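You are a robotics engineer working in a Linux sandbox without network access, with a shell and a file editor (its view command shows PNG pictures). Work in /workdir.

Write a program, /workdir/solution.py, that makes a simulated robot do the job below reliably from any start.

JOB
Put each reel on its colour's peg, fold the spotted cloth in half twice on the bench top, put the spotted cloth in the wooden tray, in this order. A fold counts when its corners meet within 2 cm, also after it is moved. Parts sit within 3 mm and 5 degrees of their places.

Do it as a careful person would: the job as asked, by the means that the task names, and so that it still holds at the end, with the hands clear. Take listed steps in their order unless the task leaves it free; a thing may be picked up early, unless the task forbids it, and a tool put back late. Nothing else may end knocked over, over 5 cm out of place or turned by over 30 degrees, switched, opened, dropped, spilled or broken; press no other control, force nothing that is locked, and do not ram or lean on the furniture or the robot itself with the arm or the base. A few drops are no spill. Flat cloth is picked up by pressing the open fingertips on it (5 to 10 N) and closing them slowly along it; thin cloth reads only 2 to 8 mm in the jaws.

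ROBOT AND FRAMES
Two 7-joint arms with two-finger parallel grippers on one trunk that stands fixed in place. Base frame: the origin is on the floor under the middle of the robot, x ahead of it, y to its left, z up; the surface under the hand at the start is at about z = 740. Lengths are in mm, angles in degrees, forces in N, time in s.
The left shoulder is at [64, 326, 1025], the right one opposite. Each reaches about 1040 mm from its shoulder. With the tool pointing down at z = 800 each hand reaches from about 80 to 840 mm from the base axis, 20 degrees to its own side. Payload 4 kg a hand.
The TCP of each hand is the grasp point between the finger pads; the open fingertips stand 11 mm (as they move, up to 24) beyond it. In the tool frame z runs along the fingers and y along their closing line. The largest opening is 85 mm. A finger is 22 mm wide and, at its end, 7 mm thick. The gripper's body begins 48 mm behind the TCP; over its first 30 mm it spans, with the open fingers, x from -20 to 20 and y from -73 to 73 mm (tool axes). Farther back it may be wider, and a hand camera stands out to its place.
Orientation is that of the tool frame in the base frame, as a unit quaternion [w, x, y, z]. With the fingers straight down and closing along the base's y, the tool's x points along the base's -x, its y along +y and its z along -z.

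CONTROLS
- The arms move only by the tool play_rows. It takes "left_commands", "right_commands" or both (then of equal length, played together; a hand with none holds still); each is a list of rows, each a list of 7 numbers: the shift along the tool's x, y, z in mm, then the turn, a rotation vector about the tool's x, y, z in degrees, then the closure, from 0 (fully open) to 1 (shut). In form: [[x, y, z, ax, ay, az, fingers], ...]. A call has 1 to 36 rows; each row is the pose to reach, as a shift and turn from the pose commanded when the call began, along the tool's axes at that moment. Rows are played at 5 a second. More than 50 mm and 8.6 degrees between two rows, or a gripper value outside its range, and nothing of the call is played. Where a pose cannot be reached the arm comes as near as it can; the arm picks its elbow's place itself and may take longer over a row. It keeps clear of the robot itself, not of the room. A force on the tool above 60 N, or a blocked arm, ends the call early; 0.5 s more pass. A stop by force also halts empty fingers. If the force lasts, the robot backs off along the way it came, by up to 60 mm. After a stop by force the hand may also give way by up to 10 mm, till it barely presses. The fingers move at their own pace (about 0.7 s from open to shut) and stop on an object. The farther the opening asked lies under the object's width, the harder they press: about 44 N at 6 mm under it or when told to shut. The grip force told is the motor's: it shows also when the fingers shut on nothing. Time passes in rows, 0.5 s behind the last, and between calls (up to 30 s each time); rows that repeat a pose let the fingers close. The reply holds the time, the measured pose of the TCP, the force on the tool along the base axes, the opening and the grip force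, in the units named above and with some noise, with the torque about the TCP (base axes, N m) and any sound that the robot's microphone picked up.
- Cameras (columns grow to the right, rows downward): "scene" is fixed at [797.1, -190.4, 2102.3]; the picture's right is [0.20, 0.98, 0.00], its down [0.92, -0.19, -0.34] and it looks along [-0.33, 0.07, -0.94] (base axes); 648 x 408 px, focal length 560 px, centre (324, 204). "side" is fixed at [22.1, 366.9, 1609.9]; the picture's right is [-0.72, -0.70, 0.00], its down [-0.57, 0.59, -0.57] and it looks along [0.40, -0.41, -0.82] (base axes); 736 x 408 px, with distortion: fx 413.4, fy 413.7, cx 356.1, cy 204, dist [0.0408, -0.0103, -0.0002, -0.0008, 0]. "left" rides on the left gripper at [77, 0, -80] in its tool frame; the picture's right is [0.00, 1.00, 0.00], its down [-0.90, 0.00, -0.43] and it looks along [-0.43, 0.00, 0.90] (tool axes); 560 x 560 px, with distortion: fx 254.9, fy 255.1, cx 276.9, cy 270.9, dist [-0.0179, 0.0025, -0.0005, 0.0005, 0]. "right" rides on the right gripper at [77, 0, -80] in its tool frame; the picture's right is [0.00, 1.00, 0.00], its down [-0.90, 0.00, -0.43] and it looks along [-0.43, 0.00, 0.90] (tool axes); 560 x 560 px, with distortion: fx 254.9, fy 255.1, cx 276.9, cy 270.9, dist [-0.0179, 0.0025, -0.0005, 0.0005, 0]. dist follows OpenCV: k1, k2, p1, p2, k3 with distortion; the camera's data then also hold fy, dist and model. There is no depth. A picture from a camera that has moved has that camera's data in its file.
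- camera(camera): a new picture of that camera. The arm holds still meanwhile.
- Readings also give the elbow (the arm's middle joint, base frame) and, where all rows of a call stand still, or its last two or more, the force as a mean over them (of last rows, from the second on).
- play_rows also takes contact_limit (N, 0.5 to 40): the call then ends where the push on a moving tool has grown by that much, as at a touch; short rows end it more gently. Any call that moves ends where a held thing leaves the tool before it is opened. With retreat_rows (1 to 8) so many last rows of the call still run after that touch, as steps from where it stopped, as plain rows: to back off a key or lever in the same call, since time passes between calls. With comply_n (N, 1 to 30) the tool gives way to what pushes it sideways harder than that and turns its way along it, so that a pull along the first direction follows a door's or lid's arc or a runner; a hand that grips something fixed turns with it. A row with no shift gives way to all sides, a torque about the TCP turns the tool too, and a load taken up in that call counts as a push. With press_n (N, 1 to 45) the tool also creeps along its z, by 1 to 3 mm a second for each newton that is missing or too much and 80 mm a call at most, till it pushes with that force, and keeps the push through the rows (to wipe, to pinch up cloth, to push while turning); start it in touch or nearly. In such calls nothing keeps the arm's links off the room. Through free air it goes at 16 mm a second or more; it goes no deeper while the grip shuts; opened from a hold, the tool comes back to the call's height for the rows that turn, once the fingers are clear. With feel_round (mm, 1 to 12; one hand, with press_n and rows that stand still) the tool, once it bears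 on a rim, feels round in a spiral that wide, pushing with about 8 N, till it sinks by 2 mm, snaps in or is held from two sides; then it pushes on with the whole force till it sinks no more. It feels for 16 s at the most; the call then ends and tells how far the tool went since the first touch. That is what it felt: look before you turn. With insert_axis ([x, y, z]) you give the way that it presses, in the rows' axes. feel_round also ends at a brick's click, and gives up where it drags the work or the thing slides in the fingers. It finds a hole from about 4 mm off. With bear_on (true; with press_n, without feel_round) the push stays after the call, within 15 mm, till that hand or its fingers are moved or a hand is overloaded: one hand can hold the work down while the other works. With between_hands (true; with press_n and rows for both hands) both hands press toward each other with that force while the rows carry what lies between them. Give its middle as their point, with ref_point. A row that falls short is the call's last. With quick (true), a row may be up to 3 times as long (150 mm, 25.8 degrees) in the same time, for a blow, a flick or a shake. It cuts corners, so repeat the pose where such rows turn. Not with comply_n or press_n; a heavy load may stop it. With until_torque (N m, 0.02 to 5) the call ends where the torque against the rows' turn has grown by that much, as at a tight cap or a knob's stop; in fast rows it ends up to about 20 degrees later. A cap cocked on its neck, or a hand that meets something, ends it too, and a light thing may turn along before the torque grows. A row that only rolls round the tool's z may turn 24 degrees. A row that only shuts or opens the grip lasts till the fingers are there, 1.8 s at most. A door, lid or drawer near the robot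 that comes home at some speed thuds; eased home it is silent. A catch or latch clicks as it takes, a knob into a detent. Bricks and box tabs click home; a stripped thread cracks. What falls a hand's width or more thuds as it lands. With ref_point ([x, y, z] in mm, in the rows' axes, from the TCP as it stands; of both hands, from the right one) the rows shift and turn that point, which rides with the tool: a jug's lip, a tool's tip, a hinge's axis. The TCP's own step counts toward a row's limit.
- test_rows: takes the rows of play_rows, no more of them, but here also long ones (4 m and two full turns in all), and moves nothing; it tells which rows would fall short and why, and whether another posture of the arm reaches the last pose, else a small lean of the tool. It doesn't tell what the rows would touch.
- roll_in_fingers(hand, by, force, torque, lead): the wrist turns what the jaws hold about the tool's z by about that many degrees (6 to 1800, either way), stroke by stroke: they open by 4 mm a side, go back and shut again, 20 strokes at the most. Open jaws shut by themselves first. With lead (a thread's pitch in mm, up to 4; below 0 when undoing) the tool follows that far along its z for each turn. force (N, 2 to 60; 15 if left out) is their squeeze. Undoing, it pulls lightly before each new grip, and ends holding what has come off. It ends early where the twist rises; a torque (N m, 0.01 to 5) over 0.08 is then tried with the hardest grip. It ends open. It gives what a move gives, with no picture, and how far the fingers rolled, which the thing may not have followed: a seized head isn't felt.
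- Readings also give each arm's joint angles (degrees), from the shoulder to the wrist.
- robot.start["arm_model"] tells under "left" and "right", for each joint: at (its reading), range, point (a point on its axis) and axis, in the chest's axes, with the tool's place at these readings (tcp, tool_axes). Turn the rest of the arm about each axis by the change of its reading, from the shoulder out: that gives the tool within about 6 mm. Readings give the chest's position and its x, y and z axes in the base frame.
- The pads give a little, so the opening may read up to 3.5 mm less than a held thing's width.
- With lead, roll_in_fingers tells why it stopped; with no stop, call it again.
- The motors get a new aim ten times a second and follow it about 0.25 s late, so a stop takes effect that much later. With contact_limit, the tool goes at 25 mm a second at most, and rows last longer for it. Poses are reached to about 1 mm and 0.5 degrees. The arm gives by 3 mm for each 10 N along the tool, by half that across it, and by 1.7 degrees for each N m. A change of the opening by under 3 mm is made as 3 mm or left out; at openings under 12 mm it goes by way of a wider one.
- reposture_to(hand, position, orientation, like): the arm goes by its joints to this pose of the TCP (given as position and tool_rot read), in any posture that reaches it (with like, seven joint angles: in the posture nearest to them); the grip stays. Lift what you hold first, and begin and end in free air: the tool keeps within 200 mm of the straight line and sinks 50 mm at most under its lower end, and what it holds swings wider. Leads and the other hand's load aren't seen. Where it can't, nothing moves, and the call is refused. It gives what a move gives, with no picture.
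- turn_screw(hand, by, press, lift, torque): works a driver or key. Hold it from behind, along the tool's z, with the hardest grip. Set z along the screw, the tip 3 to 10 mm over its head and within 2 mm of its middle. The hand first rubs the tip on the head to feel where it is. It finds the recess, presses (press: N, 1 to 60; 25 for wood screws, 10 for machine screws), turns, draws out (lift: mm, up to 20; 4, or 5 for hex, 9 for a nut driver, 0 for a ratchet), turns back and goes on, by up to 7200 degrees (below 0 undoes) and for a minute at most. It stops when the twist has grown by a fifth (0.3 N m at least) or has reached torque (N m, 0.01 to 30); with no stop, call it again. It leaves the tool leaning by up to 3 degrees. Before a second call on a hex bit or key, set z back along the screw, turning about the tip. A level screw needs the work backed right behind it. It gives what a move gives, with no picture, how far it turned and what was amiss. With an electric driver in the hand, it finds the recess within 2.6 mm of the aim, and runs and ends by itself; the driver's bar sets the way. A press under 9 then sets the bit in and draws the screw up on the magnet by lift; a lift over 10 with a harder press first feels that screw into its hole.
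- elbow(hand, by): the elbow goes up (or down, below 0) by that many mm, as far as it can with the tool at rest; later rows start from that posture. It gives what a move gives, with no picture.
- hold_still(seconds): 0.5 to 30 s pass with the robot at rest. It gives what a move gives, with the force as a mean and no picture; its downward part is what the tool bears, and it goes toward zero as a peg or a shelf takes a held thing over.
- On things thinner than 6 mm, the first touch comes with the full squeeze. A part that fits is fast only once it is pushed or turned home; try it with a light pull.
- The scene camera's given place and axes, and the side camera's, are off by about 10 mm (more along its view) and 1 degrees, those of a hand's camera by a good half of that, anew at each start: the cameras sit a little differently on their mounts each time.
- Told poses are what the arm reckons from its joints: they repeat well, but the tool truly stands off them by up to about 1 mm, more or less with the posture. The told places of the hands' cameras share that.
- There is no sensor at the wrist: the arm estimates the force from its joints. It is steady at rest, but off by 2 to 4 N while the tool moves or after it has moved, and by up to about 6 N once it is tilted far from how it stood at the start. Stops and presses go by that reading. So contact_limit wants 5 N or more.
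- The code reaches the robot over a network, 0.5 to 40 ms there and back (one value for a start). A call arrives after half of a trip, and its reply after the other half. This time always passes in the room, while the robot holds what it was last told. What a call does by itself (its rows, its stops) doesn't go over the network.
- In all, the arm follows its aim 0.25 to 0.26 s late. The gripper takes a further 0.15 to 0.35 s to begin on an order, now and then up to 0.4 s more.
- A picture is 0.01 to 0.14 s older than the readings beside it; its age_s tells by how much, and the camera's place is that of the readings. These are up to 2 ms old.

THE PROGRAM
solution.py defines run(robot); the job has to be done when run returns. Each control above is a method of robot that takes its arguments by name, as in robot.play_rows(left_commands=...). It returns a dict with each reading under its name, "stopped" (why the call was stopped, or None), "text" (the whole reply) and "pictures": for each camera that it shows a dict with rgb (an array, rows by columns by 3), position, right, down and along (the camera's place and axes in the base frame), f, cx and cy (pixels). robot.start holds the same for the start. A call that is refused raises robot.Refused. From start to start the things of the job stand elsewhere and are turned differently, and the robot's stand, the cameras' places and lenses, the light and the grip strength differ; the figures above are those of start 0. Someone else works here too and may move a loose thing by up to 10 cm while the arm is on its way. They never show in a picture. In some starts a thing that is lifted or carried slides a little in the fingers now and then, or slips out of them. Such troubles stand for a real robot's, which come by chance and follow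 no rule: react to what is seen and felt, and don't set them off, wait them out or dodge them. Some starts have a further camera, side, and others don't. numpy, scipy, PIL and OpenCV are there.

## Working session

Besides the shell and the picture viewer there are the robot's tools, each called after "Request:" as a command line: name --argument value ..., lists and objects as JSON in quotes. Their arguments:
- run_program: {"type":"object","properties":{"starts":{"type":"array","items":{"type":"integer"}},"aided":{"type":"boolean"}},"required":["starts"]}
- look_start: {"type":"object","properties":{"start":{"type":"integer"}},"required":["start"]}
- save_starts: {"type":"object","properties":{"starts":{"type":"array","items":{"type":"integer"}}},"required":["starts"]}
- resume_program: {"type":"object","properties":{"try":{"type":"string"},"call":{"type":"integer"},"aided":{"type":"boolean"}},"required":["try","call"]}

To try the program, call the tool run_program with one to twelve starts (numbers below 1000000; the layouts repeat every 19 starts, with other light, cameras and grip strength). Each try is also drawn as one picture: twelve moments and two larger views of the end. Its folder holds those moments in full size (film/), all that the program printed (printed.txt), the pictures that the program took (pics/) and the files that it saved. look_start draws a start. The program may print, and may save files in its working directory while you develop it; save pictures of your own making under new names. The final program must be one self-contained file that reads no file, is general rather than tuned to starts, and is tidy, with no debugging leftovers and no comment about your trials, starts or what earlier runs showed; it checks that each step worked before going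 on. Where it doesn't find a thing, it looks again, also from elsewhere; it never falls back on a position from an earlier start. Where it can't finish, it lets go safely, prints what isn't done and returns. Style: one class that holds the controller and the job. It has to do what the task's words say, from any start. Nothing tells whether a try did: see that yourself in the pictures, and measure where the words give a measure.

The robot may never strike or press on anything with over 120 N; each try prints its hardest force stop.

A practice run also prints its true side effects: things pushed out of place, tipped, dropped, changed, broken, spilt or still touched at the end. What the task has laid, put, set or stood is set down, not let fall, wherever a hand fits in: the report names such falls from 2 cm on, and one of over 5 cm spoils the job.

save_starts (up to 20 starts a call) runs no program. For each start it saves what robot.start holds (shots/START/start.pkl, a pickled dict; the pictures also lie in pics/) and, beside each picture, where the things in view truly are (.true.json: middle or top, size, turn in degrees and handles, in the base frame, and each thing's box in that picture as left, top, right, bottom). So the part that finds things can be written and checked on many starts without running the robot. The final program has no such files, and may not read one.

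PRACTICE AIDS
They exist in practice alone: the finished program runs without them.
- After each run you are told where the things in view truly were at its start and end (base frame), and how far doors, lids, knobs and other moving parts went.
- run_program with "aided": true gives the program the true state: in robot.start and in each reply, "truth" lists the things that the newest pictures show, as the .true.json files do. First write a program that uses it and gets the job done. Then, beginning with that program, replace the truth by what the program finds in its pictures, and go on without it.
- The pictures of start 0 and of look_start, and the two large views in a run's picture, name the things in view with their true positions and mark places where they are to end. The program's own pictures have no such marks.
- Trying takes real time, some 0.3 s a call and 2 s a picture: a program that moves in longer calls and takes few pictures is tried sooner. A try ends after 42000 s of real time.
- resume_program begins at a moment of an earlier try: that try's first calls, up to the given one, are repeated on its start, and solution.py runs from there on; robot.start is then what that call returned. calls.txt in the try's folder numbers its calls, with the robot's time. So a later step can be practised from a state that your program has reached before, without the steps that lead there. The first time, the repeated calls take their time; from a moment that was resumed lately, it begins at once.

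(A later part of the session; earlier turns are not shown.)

View /workdir/view/a.png

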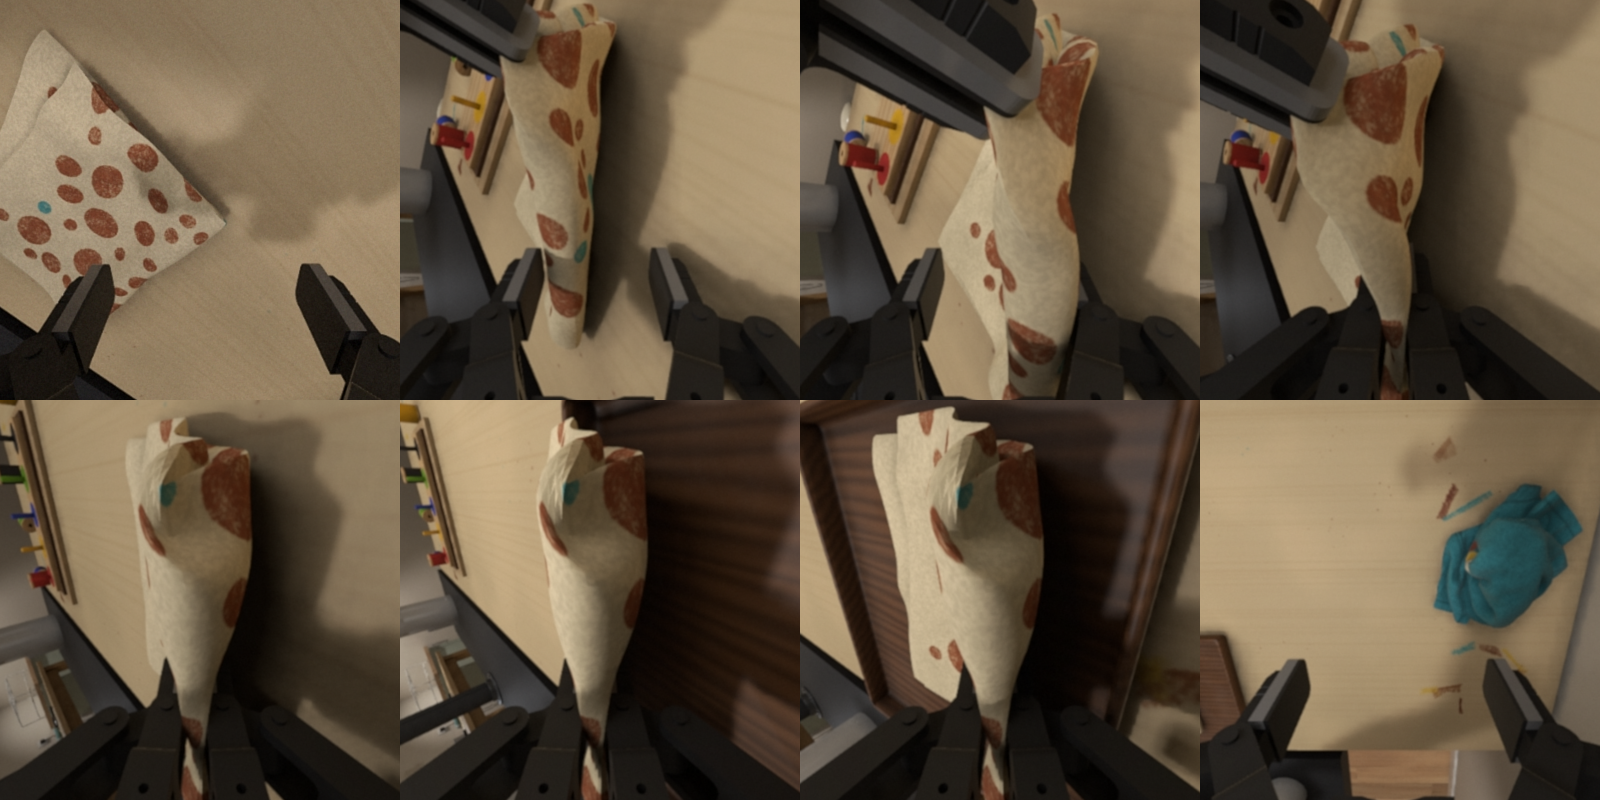

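```bash
cd /workdir; wc -l src/*.py dev/*.py; cat src/a_head.py src/a_tools.py src/b_motion.py
```

```text
   118 src/a_head.py
   187 src/a_tools.py
   114 src/b_motion.py
   187 src/c_sight.py
   125 src/d_parts.py
    40 src/e_survey.py
   258 src/f_reels.py
   286 src/g_cloth.py
    35 src/h_main.py
     6 dev/all.py
    11 dev/an.py
    11 dev/an2.py
   107 dev/base.py
    24 dev/dbg.py
    12 dev/ds.py
    26 dev/e1.py
    22 dev/e10.py
    33 dev/e11.py
    12 dev/e12.py
    25 dev/e2.py
    26 dev/e3.py
    15 dev/e4.py
    24 dev/e5.py
    24 dev/e6.py
    20 dev/e7.py
    18 dev/e8.py
    36 dev/e9.py
     7 dev/ed.py
     5 dev/emb.py
     1 dev/emb18.py
     1 dev/emb3.py
     1 dev/emb5.py
     2 dev/keys.py
    26 dev/kin.py
    12 dev/last.py
    37 dev/lib.py
    15 dev/mont.py
    11 dev/multi.py
    23 dev/off.py
    17 dev/ov.py
    14 dev/ov2.py
    12 dev/own.py
    16 dev/own2.py
    13 dev/pk.py
    15 dev/pk2.py
     6 dev/reach.py
    10 dev/sheet.py
    12 dev/side.py
    13 dev/t1.py
    16 dev/t2.py
    21 dev/t3.py
     8 dev/t4.py
     8 dev/t5.py
    18 dev/top.py
    29 dev/x_c.py
    94 dev/x_cloth.py
    32 dev/x_data.py
    35 dev/x_fold.py
    15 dev/x_g.py
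    21 dev/x_i.py
    51 dev/x_j.py
    21 dev/x_k.py
    26 dev/x_l.py
    15 dev/x_m.py
    26 dev/x_n.py
     8 dev/x_n2.py
    26 dev/x_o.py
    19 dev/x_p.py
    25 dev/x_q.py
    10 dev/x_r.py
    18 dev/x_reels.py
    20 dev/x_s.py
    12 dev/x_stand.py
    23 dev/x_t.py
    17 dev/x_u.py
    23 dev/x_v.py
    33 dev/x_w.py
    53 dev/x_y.py
    32 dev/x_z.py
     8 dev/zoom.py
  2834 total
"""Put the reels on their pegs, fold the spotted cloth twice and lay it in the tray."""
from collections import namedtuple
from itertools import combinations, product

import cv2
import numpy as np
from scipy import ndimage
from scipy.optimize import least_squares
from scipy.sparse.csgraph import connected_components
from scipy.spatial import cKDTree
from scipy.spatial.transform import Rotation

X, Y, Z = np.eye(3)
HANDS = ("left", "right")
SIDE = {"left": 1, "right": -1}
FULL_OPENING = 85.0
FINGER_REACH = ([0, 20, 30, 40, 50, 60, 70, 85], [24, 23.6, 23, 22.1, 20.7, 18.9, 16.4, 11])
FINGER_WIDTH = 22.0
WRIST_BEHIND_TCP = 310.0
CAMERA_IN_TOOL = np.array([77.0, 0.0, -80.0])
EASY_POSTURE = [-10, 25, -35, 85, 15, 75, 140]
BENCH_Z = 740.0
CLOTH_Z = BENCH_Z + 1.5
LAYER_Z = (CLOTH_Z, CLOTH_Z + 2.5, CLOTH_Z + 7.0)
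COLOURS = ("red", "yellow", "blue", "green", "black")
DARK = len(COLOURS)
REEL_RADIUS, REEL_LENGTH = 14.5, 40.0
PEG_PITCH, PEG_LENGTH = 49.2, 30.0
# Shifts along the tool's x and y, as complex numbers, by which a reel feels for its peg.
PEG_SEARCH = [0] + [radius * np.exp(1j * np.radians(angle + turn)) for radius, turn in ((1.9, 0), (3.3, 30), (3.8, 0))
                    for angle in (0, 180, 60, 240, 300, 120)]
DISC_Z = BENCH_Z + 23.3
BOARD_Z = BENCH_Z + 9.0
TRAY_SIZE, TRAY_Z = (255.0, 225.0), BENCH_Z + 25.0
CARRY_Z = BENCH_Z + 112.0
# Yaw, pitch, height and offset from the cloth's middle of the views that calibrate a hand's camera.
CLOTH_VIEWS = ((30, -7, 400, 0, 0), (80, -28, 300, 20, -80), (100, -7, 200, -100, 120),
               (140, 10, 290, 0, 0), (190, -7, 200, 100, 120), (240, -7, 320, -90, -90))

# The fingertips' way, level and in height, that lays the hanging cloth down folded once.
FIRST_LAY = ((0, 15, 160, 200, 320), (181, 174, 154, 134, 6))
# How the middle line is pinched: its shift and turn, the grips' distance from the hems, the opening.
RIDGE_BIAS, RIDGE_SKEW, RIDGE_INSET, RIDGE_OPENING = 4.5, 0.9, 17.0, 38.0
# The raised hem's height, the attitude of the hand that clamps it, and the way of its lower finger under the hem.
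TENT_HEIGHT = 95.0
CLAMP_ATTITUDE, CLAMP_OPENING = (-104, -22, 50), 54.0
CLAMP_WAY = ((-51, -80, 42), (-54, -52, 12), (-9, -52, 12), (-12, -104, 12))
# From the clamp's fingertips: the other hand along the hem, and the cloth's corner along the strip and the hem.
HEM_SPAN, HEM_BACK, CLAMPED_CORNER = 122.0, 15.0, np.array([-32.0, -41.0, 0.0])
HEM_ANGLES = ((-10, -25, -66), (-48, -58, -80), (5, 8, 10))
LOWER_MIDDLE = np.array([0.0, -5.0, 0.0])
RELEASE = (72, 22, 30, 20)
# Ways of the clamp's fingertips, ahead and in height, with the cloth's slope in the jaws:
# one lays the hanging strip's lower half down, the other brings the hem back onto it.
SECOND_DRAG = ((15, 275, 70), (110, 245, 70), (175, 195, 70), (240, 130, 70))
SECOND_LAY = ((85, 108, 62), (35, 68, 55), (10, 35, 52), (0, 14, 52))
# Half the length and width of the twice folded cloth, the packet.
PACKET_HALF = (75.0, 90.0)
# The pinch at the packet's folded tip: the inner finger's distance from it, the opening, and how high it is raised.
TIP_DEPTH, TIP_OPENING, TIP_HEIGHT = 36.0, 42.0, 80.0
# The clamp on the packet's last crease: attitude with that crease ahead, how far it goes in, its roll in the tray.
NOSE_ATTITUDE, NOSE_DEPTH, NOSE_ROLL = np.array([-76, -22, -50]), 32.0, -35.0
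# The clamp's height over the bench at so many millimetres before its place in the tray.
OVER_RIM = ((0, 50, 110, 200, 260), (17, 36, 48, 48, 22))

Part = namedtuple("Part", "place turn score fit")
Cloth = namedtuple("Cloth", "spots outline corners")


def attitude(yaw=0.0, pitch=0.0, roll=0.0):
    """Tool axes. All zero: fingers down, closing along y; pitch leans the fingers away from the camera."""
    turn = Rotation.from_euler("ZYX", [yaw, -pitch, roll], degrees=True)
    return turn.as_matrix() @ np.diag([-1.0, 1.0, -1.0])


def heading(degrees):
    return np.array([np.cos(np.radians(degrees)), np.sin(np.radians(degrees)), 0.0])


def bearing(vector):
    return np.degrees(np.arctan2(vector[1], vector[0]))


def unit(vector):
    return vector / np.linalg.norm(vector, axis=-1, keepdims=True)


def wrap(angle, period=360.0):
    return (angle + period / 2) % period - period / 2


def pose(point, yaw=0.0, pitch=0.0, roll=0.0, opening=FULL_OPENING):
    """A hand's pose: TCP, attitude and opening in one vector, so that poses can be interpolated."""
    return np.array([*point, yaw, pitch, roll, opening], float)


def tip_pose(point, yaw=0.0, pitch=0.0, roll=0.0, opening=FULL_OPENING):
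    """The pose that puts the middle between the fingertips at a point."""
    along = attitude(yaw, pitch, roll)[:, 2]
    return pose(point - along * np.interp(opening, *FINGER_REACH), yaw, pitch, roll, opening)


def corner_pose(point, yaw, pitch, opening=0.0):
    """The pose that puts the lowest edge of the leaning fingertips at a point."""
    edge = attitude(yaw, pitch)[:, 0] * FINGER_WIDTH / 2 * np.clip(pitch / 12, -1, 1)
    return tip_pose(point - edge, yaw, pitch, opening=opening)


def clamp_pose(point, angles=CLAMP_ATTITUDE, opening=CLAMP_OPENING):
    """The pose of a rolled hand that puts the tip of its lower finger at a point."""
    closing = attitude(*angles)[:, 1]
    return tip_pose(point + closing * np.sign(closing[2]) * opening / 2, *angles, opening)


def moved(start, shift=(0, 0, 0), opening=None):
    return np.array([*(start[:3] + shift), *start[3:6], start[6] if opening is None else opening])




def flat(vector):
    return np.array([vector[0], vector[1], 0.0])


def at_height(point, z):
    return np.array([point[0], point[1], z])


def across(vector):
    """The level direction a quarter turn to the left of a vector."""
    return heading(bearing(vector) + 90)


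def meeting_point(origins, directions):
    """The point nearest to some lines, and its distance from each."""
    normals = np.eye(3) - directions[:, :, None] * directions[:, None, :]
    point = np.linalg.lstsq(normals.sum(0), np.einsum("nij,nj->i", normals, origins), rcond=None)[0]
    return point, np.linalg.norm(np.einsum("nij,nj->ni", normals, point - origins), axis=1)


def fitted_line(points):
    middle = points.mean(0)
    return middle, np.linalg.svd(points - middle, full_matrices=False)[2][0]


def blurred(image, sigma):
    return cv2.GaussianBlur(image.astype(np.float32), (0, 0), sigma)


def blueness(rgb):
    """Blue over red: the light's strength drops out, and pale cloth stands out from pale wood."""
    light = np.log(blurred(rgb, 1.2).clip(0) + 3)
    return light[..., 2] - light[..., 0]


def local_level(values, mask, sigma):
    """The mean of the masked values around each pixel."""
    small = [cv2.resize(a.astype(np.float32), None, fx=0.125, fy=0.125, interpolation=cv2.INTER_AREA)
             for a in (values * mask, mask)]
    total, weight = (blurred(a, sigma / 8) + 1e-3 * a.mean() for a in small)
    return cv2.resize(total / np.maximum(weight, 1e-9), values.shape[::-1])


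def match_spots(known, seen, least=8):
    """Lay known spots (x, y, signed radius) on seen ones.

    Gives the turn and the shift as complex numbers and the paired indices, or None.
    """
    if min(len(known), len(seen)) < least:
        return None
    a, b = (s[:, 0] + 1j * s[:, 1] for s in (known, seen))
    alike = np.abs(known[:, 2, None] - seen[:, 2]) < 0.8 + 0.15 * np.abs(seen[:, 2])
    guesses = []
    for m, n in combinations(np.argsort(-np.abs(seen[:, 2]))[:9], 2):
        first, second = np.meshgrid(a[alike[:, m]], a[alike[:, n]])
        fits = np.abs(np.abs(second - first) / abs(b[n] - b[m]) - 1) < 0.15
        turns = (b[n] - b[m]) / (second - first)[fits]
        guesses.extend(zip(turns, b[m] - turns * first[fits]))
    if not guesses:
        return None
    turns, shifts = np.array(guesses).T
    places = (b - shifts[:, None]) / turns[:, None]
    gaps, nearest = cKDTree(known[:, :2]).query(np.stack([places.real, places.imag], axis=-1))
    turn, shift = guesses[np.argmax(np.sum(alike[nearest, np.arange(len(b))] * np.exp(-(gaps / 4) ** 2), axis=1))]
    for limit in (6, 5, 4, 4):
        gaps = np.where(alike, np.abs((turn * a + shift)[:, None] - b), np.inf)
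        i = np.flatnonzero(gaps.min(1) < limit)
        j = gaps.argmin(1)[i]
        if len(i) < least:
            return None
        turn = np.vdot(a[i] - a[i].mean(), b[j] - b[j].mean()) / np.sum(np.abs(a[i] - a[i].mean()) ** 2)
        shift = b[j].mean() - turn * a[i].mean()
    turn /= abs(turn)
    return turn, b[j].mean() - turn * a[i].mean(), i, j


def carried(points, turn, shift):
    """Points of the bench's plane, turned and shifted."""
    places = turn * (points[..., 0] + 1j * points[..., 1]) + shift
    return np.stack([places.real, places.imag, points[..., 2]], axis=-1)


def whole_corners(corners):
    """The corners as a parallelogram. One that is hidden or curled up is put where the others say it is."""
    signs = np.array([[1], [-1], [1], [-1]])
    if np.linalg.norm(np.sum(signs * corners, axis=0)) < 6:
        return corners - signs * np.mean(signs * corners, axis=0)
    choices = []
    for k in range(4):
        a, b, c = (corners[(k + n) % 4] for n in (1, 2, 3))
        if abs(unit(a - b) @ unit(c - b)) < 0.08:
            choices.append((np.linalg.norm(np.cross(a - b, c - b)), np.roll([a + c - b, a, b, c], k, axis=0)))
    return max(choices, key=lambda choice: choice[0])[1] if choices else None


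def above(values, limit, width=0.16):
    return np.clip(0.5 + (values - limit) / width, 0, 1)


def colour_maps(rgb, valid):
    """How much each pixel looks like each of the COLOURS, and how dark it is, measured against the wood."""
    light = rgb.sum(2)
    wood = np.median(rgb[valid & (light > np.percentile(light[valid], 60))], axis=0)
    level = np.log((blurred(rgb, 0.7) + 4) / (wood + 4))
    warm, cool, bright = level[..., 0] - level[..., 1], level[..., 2] - level[..., 1], level.max(2)
    coloured = [above(warm, 0.52, 0.25) * above(cool, -0.55),
                above(0.65 * bright - cool, 0.38, 0.25) * above(warm, -0.06) * above(-warm, -0.5),
                above(cool, 0.44, 0.2) * above(warm, -0.55),
                above(-warm, 0.13) * above(-cool, 0.26)]
    black = np.maximum(above(-bright, 1.1, 0.4), above(-bright, 0.5) * above(cool - warm, 0.2, 0.12))
    black *= above(cool, -0.3) * (1 - np.max(coloured, axis=0))
    return np.dstack([*coloured, black, above(-bright, 0.7, 0.8)]).astype(np.float32)


def ring(radius, z, count, normal, area, channel, gain, cost):
    """Samples of a surface: point, normal (None: outward), area, map, and the score gain * map - cost."""
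    around = np.array([heading(a) for a in (np.arange(count) + 0.37 * (z + radius)) * 360 / count])
    normals = around if normal is None else np.tile(normal, (count, 1))
    return np.c_[around * radius + z * Z, normals, np.tile([area / count, channel, gain, cost], (count, 1))]


def reel_shape(colour):
    channel = COLOURS.index(colour)
    band = 2 * np.pi * REEL_RADIUS * 3.4
    parts = [ring(REEL_RADIUS - 0.8, z, 22, None, band, channel, 2, 1) for z in np.linspace(-15.3, 15.3, 10)]
    for end in (-1, 1):
        z = end * REEL_LENGTH / 2
        parts += [ring(1.5, z, 4, end * Z, 150, DARK, 1, 0), ring(2.6, z, 10, end * Z, 350, DARK, 1, 0),
                  ring(5.5, z, 14, end * Z, 500, DARK, -1, 0),
                  ring(13, z, 16, end * Z, 300, channel, -1, 0)]
    return np.concatenate(parts)


def peg_shape(colour):
    """A peg on its coloured disc, from the disc's middle."""
    channel = COLOURS.index(colour)
    parts = [ring(r, 0, 20, Z, area, channel, gain, 0)
             for r, area, gain in ((11, 150, 1), (16.5, 400, 1), (20, 400, -1), (24, 150, -1))]
    for radius, top, gain in ((2.0, PEG_LENGTH - 1, 1), (6.5, PEG_LENGTH + 3, -1)):
        parts += [ring(radius, z, 8, None, 150, channel, gain, 0) for z in np.linspace(top - 18, top, 6)]
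    return np.concatenate(parts)


def stand_shape(colours=COLOURS):
    along = np.eye(10)[0] * PEG_PITCH
    return np.concatenate([peg_shape(colour) + (COLOURS.index(colour) - 2) * along for colour in colours])


def standing_on(axis):
    """The least turn that brings z onto an axis."""
    return Rotation.align_vectors([axis], [Z])[0]


def hand_surface(opening):
    """Points on the outside of the gripper, in the tool's frame."""
    inner, tip = opening / 2, np.interp(opening, *FINGER_REACH)
    boxes = [((-11, 11), (inner + 1, inner + 8), (tip - 20, tip)), ((-11, 11), (inner + 2, inner + 15), (tip - 40, tip - 22)),
             ((-20, 20), (inner + 4, inner + 30), (-48, tip - 42)), ((-20, 20), (0, 73), (-78, -48)),
             ((-60, -35), (0, 38), (-125, -80)), ((65, 100), (0, 38), (-110, -75)), ((-45, 45), (0, 45), (-260, -125))]
    points = np.array([p for box in boxes for p in product(*(np.linspace(*span, 4) for span in box))])
    return np.r_[points, points * [1, -1, 1]]


def best_crease(first, second):
    """The line whose mirror lays some points best on their partners: a point on it and its direction."""
    middle = np.mean([first, second], axis=(0, 1))
    a, b = ((points - middle) @ [1, 1j, 0] for points in (first, second))
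    return middle, heading(np.angle(np.sum(a * b), deg=True) / 2)


def edge_point(outline, origin, direction):
    """Where a line from a point inside the cloth leaves its outline; NaN if that part was not seen."""
    along = (outline - origin) @ direction
    close = (np.abs((outline - origin) @ across(direction)) < 14) & (along > 0)
    return origin + direction * (np.median(along[close]) if close.sum() > 5 else np.nan)


def tray_shape():
    """The tray's rim, dark inside and pale outside, from the middle of its top."""
    parts = []
    for inset, gain in ((30, 1), (12, 1), (3, 2), (-4, -2), (-14, -2)):
        x, y = np.array(TRAY_SIZE) / 2 - inset
        points = [(a * x, b * y, 0) for t in np.linspace(-0.9, 0.9, 8) for a, b in ((t, 1), (t, -1), (1, t), (-1, t))]
        parts.append(np.c_[points, np.tile([*Z, 100, DARK, gain, 0], (len(points), 1))])
    return np.concatenate(parts)
class Job:
    """Controller and job."""

    class Trouble(Exception):
        """A step could not be done."""

    def __init__(self, robot):
        self.robot = robot
        self.state = robot.start
        chest = np.array(robot.start["chest position"])
        axes = np.array(robot.start["chest axes"])
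        self.shoulder = {h: chest + np.array(robot.start["arm_model"][h]["point"][1]) @ axes for h in HANDS}
        self.aim = {h: pose(self.state[h + "_position"]) for h in HANDS}
        self.mount = {h: np.zeros(6) for h in HANDS}
        self.cloth = self.cloth_middle = self.stand = self.tray = self.held = None
        self.reels, self.seated = {}, []

    # ------------------------------------------------------------------ moving

    def measured(self, hand):
        w, x, y, z = self.state[hand + "_tool_rot"]
        return np.array(self.state[hand + "_position"]), Rotation.from_quat([x, y, z, w]).as_matrix()

    def here(self, hand):
        """The measured pose, with the yaw on the same turn as the last aim and the opening last asked."""
        point, axes = self.measured(hand)
        yaw, pitch, roll = Rotation.from_matrix(axes @ attitude()).as_euler("ZYX", degrees=True)
        last = self.aim[hand]
        return pose(point, last[3] + wrap(yaw - last[3]), -pitch, roll, last[6])

    def width(self, hand):
        return self.state[hand + "_width"]

    def shortfall(self, hand):
        """How far, in mm or degrees, the hand is from its last aim."""
        return np.abs(self.here(hand) - self.aim[hand]).max()

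    def rows(self, hand, poses):
        point, axes = self.measured(hand)
        return [[*map(float, (p[:3] - point) @ axes),
                 *map(float, Rotation.from_matrix(axes.T @ attitude(*p[3:6])).as_rotvec(degrees=True)),
                 float(np.clip(1 - p[6] / FULL_OPENING, 0, 1))] for p in poses]

    def sample(self, paths, step, turn, least):
        """Cut the hands' waypoints into rows that keep in step with each other."""
        knots = np.stack([[self.here(h), *np.atleast_2d(path)] for h, path in paths.items()], axis=1)
        rows = []
        for a, b in zip(knots, knots[1:]):
            count = max(np.linalg.norm((b - a)[:, :3], axis=1).max() / step,
                        np.linalg.norm((b - a)[:, 3:6], axis=1).max() / turn, least)
            rows.extend(np.linspace(a, b, int(np.ceil(count)) + 1)[1:])
        return np.array(rows)

    def play(self, paths, step=40.0, turn=7.0, least=1, settle=0, **options):
        """Follow waypoints. Gives the reason of an early end, or None."""
        rows = self.sample(paths, step, turn, least)
        rows = np.concatenate([rows, rows[-1:].repeat(settle, axis=0)])
        while len(rows):
            turned = np.abs(rows[:, :, 3] - [self.here(h)[3] for h in paths]).max(axis=1)
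            count = min(36, np.argmax(turned > 160) or len(rows))
            batch, rows = rows[:count], rows[count:]
            commands = {h + "_commands": self.rows(h, batch[:, i]) for i, h in enumerate(paths)}
            self.state = self.robot.play_rows(**commands, **options)
            for i, hand in enumerate(paths):
                self.aim[hand] = batch[-1, i]
            if self.state["stopped"]:
                return self.state["stopped"]
            if "out of reach" in self.state["text"] and max(map(self.shortfall, paths)) > 4:
                return "out of reach"
        return None

    def go(self, paths, **options):
        """Follow waypoints through free space; raise if the hands don't get there."""
        stop = self.play(paths, **options)
        for _ in range(2):
            if stop and "left the tool" in stop:
                stop = self.play({h: np.atleast_2d(p)[-1] for h, p in paths.items()}, **options)
        if stop:
            raise self.Trouble(f"a move ended early ({stop})")

    def rise(self, hand):
        start = self.here(hand)
        if start[2] < CARRY_Z - 5:
            self.go({hand: moved(start, Z * (CARRY_Z - start[2]))})

    def can_reach(self, paths):
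        rows = self.sample(paths, 150.0, 45.0, 1)
        if len(rows) > 36:
            rows = rows[np.linspace(0, len(rows) - 1, 36).round().astype(int)]
        reply = self.robot.test_rows(**{h + "_commands": self.rows(h, rows[:, i]) for i, h in enumerate(paths)})
        return "fall short" not in reply["text"]

    def stretch(self, hand, target):
        """The vector from the shoulder to the wrist at a pose."""
        return target[:3] - attitude(*target[3:6])[:, 2] * WRIST_BEHIND_TCP - self.shoulder[hand]

    def within_reach(self, hand, target):
        """The pose, shifted level so that the arm is neither stretched nor cramped."""
        arm = self.stretch(hand, target)
        level = np.linalg.norm(arm[:2])
        limit = np.sqrt(max(690.0 ** 2 - arm[2] ** 2, 0))
        return moved(target, np.append(arm[:2], 0) * (np.clip(level, 290, limit) / level - 1))

    def reposture(self, hand, target):
        x, y, z, w = map(float, Rotation.from_matrix(attitude(*target[3:6])).as_quat())
        self.state = self.robot.reposture_to(hand=hand, position=[float(v) for v in target[:3]],
                                             orientation=[w, x, y, z], like=EASY_POSTURE)
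        self.aim[hand] = moved(target, opening=self.aim[hand][6])

    def viewpoint(self, hand, point, height, yaw=0.0, pitch=-7.0):
        """A reachable pose from which the camera, at about that height, has a point of the bench well in view."""
        camera = at_height(point, BENCH_Z + height) - heading(yaw) * height * np.tan(np.radians(pitch + 7))
        return self.within_reach(hand, pose(camera - attitude(yaw, pitch) @ CAMERA_IN_TOOL, yaw, pitch))
```

```bash
cd /workdir; cat src/g_cloth.py src/h_main.py
```

```text
    # ------------------------------------------------------------------ handling the cloth

    def board_edge(self):
        """The y of the reel board's edge on the cloth's side."""
        return self.stand.place[1] - 45

    def locate_tray(self):
        for offset in ((0, -600), (100, -500), (-60, -720), (250, -650)):
            middle = self.stand.place + [*offset, 0]
            self.tray = self.find_tray(self.look_down("right", middle, 400, (-90, -180)), middle)
            if self.tray:
                return
        raise self.Trouble("the tray is nowhere to be seen")

    def top_layer(self, views, z, half=330):
        """The spots in view, and the flat cloth laid so that its own spots cover them."""
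        seen = max((self.find_spots(view, self.cloth_middle, half, z) for view in views), key=len)
        match = match_spots(self.cloth.spots, seen)
        if not match:
            raise self.Trouble("the cloth's spots are not recognised")
        return seen[match[3]], Cloth(*(carried(points, *match[:2]) for points in self.cloth))

    def leaning(self, hand, point, yaw):
        """The pose with the shut fingertips at a point, leaning toward the shoulder as far as the reach asks.

        It leans sideways first, since that keeps a crease in the jaws level. The left hand always leans, to keep
        its wrist clear of the right arm.
        """
        side = np.sign((point - self.shoulder[hand]) @ heading(yaw + 90))
        poses = [tip_pose(point, yaw, max(lean - 28, 0), side * min(lean, 28), 0)
                 for lean in range(25 if hand == "left" else 0, 60)]
        return next((p for p in poses if np.linalg.norm(self.stretch(hand, p)) < 700), poses[-1])

    def room_ahead(self, hand, target):
        """How far a pose has to move ahead so that the wrist just keeps clear of the shoulder."""
        x, y, z = self.stretch(hand, target)
        return np.sqrt(max(264.0 ** 2 - y * y - z * z, 0)) - x

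    def touch_down(self, grips):
        self.go({hand: moved(grip, Z * 4) for hand, grip in grips.items()}, step=6)
        self.play({hand: self.here(hand) for hand in grips}, least=6, press_n=7)

    def pinch(self, spots, grips, z, drift=(0, 0, 0)):
        """Pinch the cloth up at poses that go with these spots; the hands drift by so much while they shut."""
        self.go({hand: [pose(at_height(grip, CARRY_Z + 15), *grip[3:6]), moved(grip, Z * 60, FULL_OPENING)]
                 for hand, grip in grips.items()}, settle=2)
        grips = dict(grips)
        for hand, grip in grips.items():
            match = match_spots(spots, self.find_spots(self.snap(hand), grip, 150, z), least=6)
            place = carried(grip[:3], *match[:2]) if match else np.inf
            self.note("close", hand, place - grip[:3], match)
            if np.linalg.norm(place - grip[:3]) > 15:
                raise self.Trouble("the cloth is not where it was")
            grips[hand] = pose(place, *grip[3:])
        self.go({hand: moved(grip, Z * 22) for hand, grip in grips.items()}, settle=1)
        self.touch_down(grips)
        self.play({hand: moved(self.here(hand), drift, 0) for hand in grips}, least=5, press_n=7)
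        for _ in range(3):
            self.go({hand: moved(self.here(hand), Z * 2, 0) for hand in grips}, settle=3)
            if min(self.state[hand + "_grip_force"] for hand in grips) > 9:
                break
        self.check_hold(grips)

    def check_hold(self, hands):
        self.note("hold", [self.width(hand) for hand in hands])
        if min(map(self.width, hands)) < 0.35:
            raise self.Trouble("the cloth is not in the fingers")

    def let_go(self, hand, opening, shift):
        """Open a little and draw the fingers off the crease."""
        self.go({hand: moved(self.aim[hand], opening=opening)}, settle=1)
        self.go({hand: moved(self.aim[hand], shift)}, step=11)
        self.go({hand: self.within_reach(hand, moved(self.aim[hand], Z * 80))})

    def set_down(self):
        """Lower whatever the hands hold, open them and take them up."""
        shut = [hand for hand in HANDS if self.aim[hand][6] < 30 and self.width(hand) > 0.35]
        if shut:
            drop = min(self.here(hand)[2] for hand in shut) - BENCH_Z - 45
            self.play({hand: moved(self.here(hand), -Z * max(drop, 0)) for hand in shut}, step=10, contact_limit=10)
            self.play({hand: moved(self.here(hand), opening=self.width(hand) + 20) for hand in shut}, settle=1)
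        for hand in HANDS:
            here = self.here(hand)
            if here[2] < CARRY_Z or hand in shut:
                back = moved(here, -40 * attitude(*here[3:6])[:, 2])
                self.play({hand: [back, self.within_reach(hand, moved(back, Z * 80))]}, step=15)

    # ------------------------------------------------------------------ the first fold

    def carry_ridge(self, way, half, **options):
        """Carry the cloth's middle line, held at both ends, through (middle, yaw) pairs."""
        self.go({hand: [self.leaning(hand, point - SIDE[hand] * half * heading(yaw), yaw) for point, yaw in way]
                 for hand in HANDS}, **options)
        self.check_hold(HANDS)

    def fold_once(self):
        """Lift the cloth by the ends of its middle line and lay it down, the crease on the left.

        The left hand keeps hold of the crease's near end, whose place on the bench is given.
        """
        _, cloth = self.top_layer(self.look_down("right", self.cloth_middle, 330, (-110, -20)), CLOTH_Z)
        middle, ahead = best_crease(cloth.corners[[0, 3]], cloth.corners[[1, 2]])
        middle, ahead = at_height(middle - RIDGE_BIAS * across(ahead), BENCH_Z), heading(bearing(ahead) + RIDGE_SKEW)
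        ends = [edge_point(cloth.outline, middle, way) - RIDGE_INSET * way for way in (-ahead, ahead)]
        grips = {hand: tip_pose(end, bearing(ahead), opening=RIDGE_OPENING) for hand, end in zip(HANDS, ends)}
        self.pinch(cloth.spots, grips, CLOTH_Z)
        near, far = (at_height(self.here(hand), BENCH_Z) for hand in HANDS)
        middle, half, yaw = (near + far) / 2, np.linalg.norm(far - near) / 2, bearing(far - near)
        length, top = FIRST_LAY[0][-1], FIRST_LAY[1][0]
        end = np.array([max(self.stand.place[0] - 15, 490), self.board_edge() - 40, BENCH_Z])
        start = end - length * Y
        self.carry_ridge([(middle + Z * z, yaw) for z in (40, top)], half, step=18)
        self.carry_ridge([(middle + (start - middle) * t + Z * (top + 12 * min(1, 3 * t)), yaw * (1 - t))
                          for t in np.linspace(0.2, 1, 5)], half, step=25, settle=3)
        self.carry_ridge([(start + Y * d + Z * np.interp(d, *FIRST_LAY), 0) for d in np.linspace(0, length, 22)],
                         half, step=30)
        self.note("laid")
        out = max(self.room_ahead("right", clamp_pose(end - half * X + point)) for point in CLAMP_WAY)
        out = max(out, 490 + half - end[0])
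        self.carry_ridge([(end + X * d + Z * 9, 0) for d in np.linspace(0, out, 5)], half, step=20)
        self.let_go("right", 16, Z * 32 + Y * 15)
        self.note("fold1")
        return end + X * (out - half)

    # ------------------------------------------------------------------ the second fold

    def clamp_hem(self, held):
        """Raise the near hem by the held end of the crease, run a finger under it to the corners, and clamp both."""
        self.go({"left": [tip_pose(held + t * np.array([0, -5, TENT_HEIGHT]), 0, 0, -45 * t, 0) for t in (0.3, 0.6, 1)]},
                step=15, settle=3)
        self.check_hold(["left"])
        self.note("tent", held)
        way = [clamp_pose(held + point) for point in CLAMP_WAY]
        self.go({"right": [pose(held + [40, -250, 130], -100, -20, 20), way[0], way[1]]}, settle=2)
        self.note("snap")
        self.go({"right": way[2]}, step=11, settle=1)
        self.note("snap")
        self.go({"right": way[3]}, step=11, settle=1)
        self.go({"right": clamp_pose(held + CLAMP_WAY[-1] + [2, -2, 3], opening=0)}, least=6, settle=4)
        self.note("clamped")
        self.check_hold(HANDS)

    def hem_poses(self, point, slope, opening=0):
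        """Both hands' poses that hold the hem along y, the clamp's tips at a point, the cloth sloping down ahead."""
        crease = point + HEM_SPAN * Y - HEM_BACK * attitude(0, 90 - slope)[:, 2]
        pitch, roll, skew = (np.interp(point[2] - BENCH_Z, (14, 70, 125), angles) for angles in HEM_ANGLES)
        return {"left": tip_pose(crease, 0, pitch, roll, opening), "right": tip_pose(point, -90, skew, 90 - slope, opening)}

    def carry_hem(self, origin, way, **options):
        poses = [self.hem_poses(origin + X * ahead + Z * height, slope) for ahead, height, slope in way]
        self.go({hand: [pair[hand] for pair in poses] for hand in HANDS}, **options)
        self.check_hold(HANDS)

    def fold_again(self, held):
        """Hang the strip from its near hem, lay its lower half down, and bring the hem back onto the other one."""
        self.clamp_hem(held)
        self.carry_hem(held + CLAMP_WAY[-1] * (X + Y), ((0, 110, 45), (30, 210, 60), (30, 290, 70)), step=20)
        start = np.array([max(self.stand.place[0] - 110, 400), self.board_edge() - 230, BENCH_Z])
        start += X * max(0, self.room_ahead("right", self.hem_poses(start + [60, -10, 40], 52)["right"]))
        self.carry_hem(start, [(0, 292, 70)], step=25, settle=4)
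        self.note("hang", start)
        self.carry_hem(start, SECOND_DRAG, step=25, settle=2)
        self.cloth_middle = start + [130, 50, 0]
        _, lower = self.top_layer([self.snap("right")], LAYER_Z[1], 100)
        self.note("drag", start, lower)
        goal = at_height(lower.corners[3] + LOWER_MIDDLE, BENCH_Z) - CLAMPED_CORNER
        self.carry_hem(goal, SECOND_LAY[:2], step=18)
        self.carry_hem(goal, SECOND_LAY[2:], step=10, settle=2)
        self.cloth_middle = goal + [70, 45, 0]
        slope, opening, back, up = RELEASE
        self.go(self.hem_poses(goal + Z * 14, slope))
        self.go(self.hem_poses(goal + Z * 16, slope, opening), settle=1)
        self.go({"left": moved(self.aim["left"], -45 * attitude(*self.aim["left"][3:6])[:, 2]),
                 "right": moved(self.aim["right"], [-back, 0, up])}, step=10)
        self.go({hand: moved(self.aim[hand], [10, SIDE[hand] * 30, 100]) for hand in HANDS})
        self.park("left")
        self.note("fold2")

    # ------------------------------------------------------------------ into the tray

    def crease_of(self, outline, origin, way):
        """The line that touches the folded cloth's edge from outside, in about a direction from its middle.

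        Gives a point on it and its outward normal.
        """
        points = outline[unit(outline - origin) @ way > 0.3] - origin
        if len(points) < 60:
            raise self.Trouble("the cloth's crease is not to be seen")
        normals = np.array([heading(bearing(way) + angle) for angle in np.arange(-12, 12, 0.2)])
        depths = np.percentile(points @ normals.T, 95, axis=0)
        return origin + normals[depths.argmin()] * depths.min(), normals[depths.argmin()]

    def look_at_packet(self):
        """The packet's top spots, the tip where its creases meet, and the outward normal of the last crease."""
        z = LAYER_Z[2]
        views = self.look_down("right", self.cloth_middle, 240, (-90, -180))
        spots, top = self.top_layer(views, z, 220)
        outline = np.concatenate([self.outline(view, spots, z) for view in views])
        (front, ahead), (side, left) = (self.crease_of(outline, at_height(spots.mean(0), z), unit(way))
                                        for way in top.corners[[2, 0]] - top.corners[1])
        tip = at_height(meeting_point(np.array([front, side]), np.array([across(ahead), across(left)]))[0], BENCH_Z)
        self.cloth_middle = tip - PACKET_HALF @ np.array([ahead, across(ahead)])
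        self.note("packet", top, ahead)
        return spots, tip, ahead

    def slide_packet(self, ahead, middle, inward):
        """Press on the packet, turn its crease to face inward and slide it to a place. Its layers move as one."""
        start = tip_pose(self.cloth_middle + 5 * Z, bearing(ahead) - 90, opening=76)
        self.go({"right": [moved(start, Z * 90), moved(start, Z * 22)]}, settle=1)
        self.touch_down({"right": start})
        start = self.here("right")
        end = pose(at_height(middle, start[2]), bearing(inward) - 90, opening=76)
        stop = self.play({"right": [pose((start[:3] + end[:3]) / 2, *end[3:]), end]}, step=12, turn=5, press_n=7)
        self.go({"right": moved(self.here("right"), Z * 40)}, step=15)
        self.cloth_middle = at_height(self.here("right"), BENCH_Z)
        if stop:
            raise self.Trouble(f"the cloth does not slide ({stop})")

    def packet_station(self):
        """Where the packet's middle is taken up: in line with the tray, clear of the board, within both hands' reach."""
        inward = self.tray.turn.apply(-Y)
        y = self.board_edge() - 125
        x = self.tray.place[0] + (y - self.tray.place[1]) * inward[0] / inward[1]
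        farthest = self.shoulder["left"][0] + np.sqrt(700 ** 2 - (self.shoulder["left"][1] - y + 50) ** 2) - 65
        return np.array([min(max(x, self.stand.place[0] - 85, 350), farthest), y, BENCH_Z])

    def clamp_packet(self, spots, tip, ahead):
        """Raise the packet by its folded tip, clamp all its layers at the last crease, and let the tip go."""
        outward = unit(ahead + across(ahead))
        yaw = bearing(outward) + 270
        grip = tip_pose(tip + (TIP_OPENING / 2 - TIP_DEPTH) * outward + 3 * Z, yaw, 0, -7, TIP_OPENING)
        self.park("right")
        self.pinch(spots, {"left": grip}, LAYER_Z[2], -outward * TIP_OPENING / 2)
        raised = tip - (TIP_DEPTH + 6) * outward + TIP_HEIGHT * Z
        self.go({"left": tip_pose(raised, yaw, 18, 10, 0)}, step=12, settle=2)
        self.check_hold(["left"])
        nose = tip - PACKET_HALF[1] * across(ahead) + 12 * Z
        angles = NOSE_ATTITUDE + [bearing(ahead), 0, 0]
        self.go({"right": [clamp_pose(nose + 90 * ahead + 90 * Z, angles), clamp_pose(nose + 25 * ahead, angles)]}, settle=2)
        self.note("snap", ahead)
        self.go({"right": clamp_pose(nose - NOSE_DEPTH * ahead, angles)}, step=11, settle=1)
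        self.note("snap", ahead)
        self.go({"right": clamp_pose(nose - NOSE_DEPTH * ahead + 4 * Z, angles, 0)}, least=6, settle=4)
        self.note("nose", ahead)
        self.check_hold(["right"])
        self.go({"left": tip_pose(raised - 30 * Z, yaw, 18, 0, 0)}, step=10)
        self.let_go("left", 24, 40 * Z + 10 * outward)
        self.park("left")

    def trail_packet(self):
        """Trail the packet behind the clamp, over the rim, into the tray."""
        inward = self.tray.turn.apply(-Y)
        goal = at_height(self.tray.place, BENCH_Z) + (PACKET_HALF[0] - NOSE_DEPTH + 8) * inward
        point, axes = self.measured("right")
        start = at_height(point + FINGER_REACH[1][0] * axes[:, 2], BENCH_Z)
        length, yaw = (goal - start) @ inward, bearing(inward) - 90
        way = []
        for left in np.linspace(length - 20, 0, 20):
            aside = (start - goal + length * inward) * np.interp(left, (200, length), (0, 1))
            roll = np.interp(left, (0, 110), (NOSE_ROLL, NOSE_ATTITUDE[2]))
            way.append(tip_pose(goal - left * inward + aside + Z * np.interp(left, *OVER_RIM), yaw, 0, roll, 0))
        for part in (way[:8], way[8:15], way[15:]):
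            self.go({"right": part}, step=18)
            self.note("trail", inward)
            self.cloth_middle = at_height(self.here("right"), BENCH_Z) - PACKET_HALF[0] * inward
            self.check_hold(["right"])
        self.let_go("right", 22, 34 * Z + 26 * inward)

    def lay_in_tray(self):
        for _ in range(8):
            try:
                self.locate_tray()
                spots, tip, ahead = self.look_at_packet()
                if np.abs(self.tray.turn.inv().apply(self.cloth_middle - self.tray.place)[:2]).max() < 30:
                    return
                station, inward = self.packet_station(), self.tray.turn.apply(-Y)
                if np.linalg.norm(station - self.cloth_middle) > 20 or ahead @ inward < 0.99:
                    self.slide_packet(ahead, station, inward)
                else:
                    self.clamp_packet(spots, tip, ahead)
                    self.trail_packet()
            except self.Trouble as trouble:
                print(f"Trying again: {trouble}.")
                self.set_down()
        raise self.Trouble("the cloth is not in the tray")

    # ------------------------------------------------------------------ the whole job

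    def fold_cloth(self):
        for _ in range(4):
            try:
                self.park("left")
                return self.fold_again(self.fold_once())
            except self.Trouble as trouble:
                print(f"Trying again: {trouble}.")
                self.set_down()
        raise self.Trouble("the cloth could not be folded")

    def place_reels(self):
        self.study_cloth()
        self.locate_stand()
        self.seat_stand()
        self.put_reels()

    def work(self):
        steps = [("the reels on their pegs", self.place_reels), ("the cloth folded twice", self.fold_cloth),
                 ("the cloth in the tray", self.lay_in_tray)]
        try:
            while steps:
                steps[0][1]()
                del steps[0]
        except (self.Trouble, self.robot.Refused) as trouble:
            self.set_down()
            print(f"Stopped: {trouble}. Not done: {', '.join(name for name, _ in steps)}.")
        else:
            print("Done.")


def run(robot):
    Job(robot).work()
```

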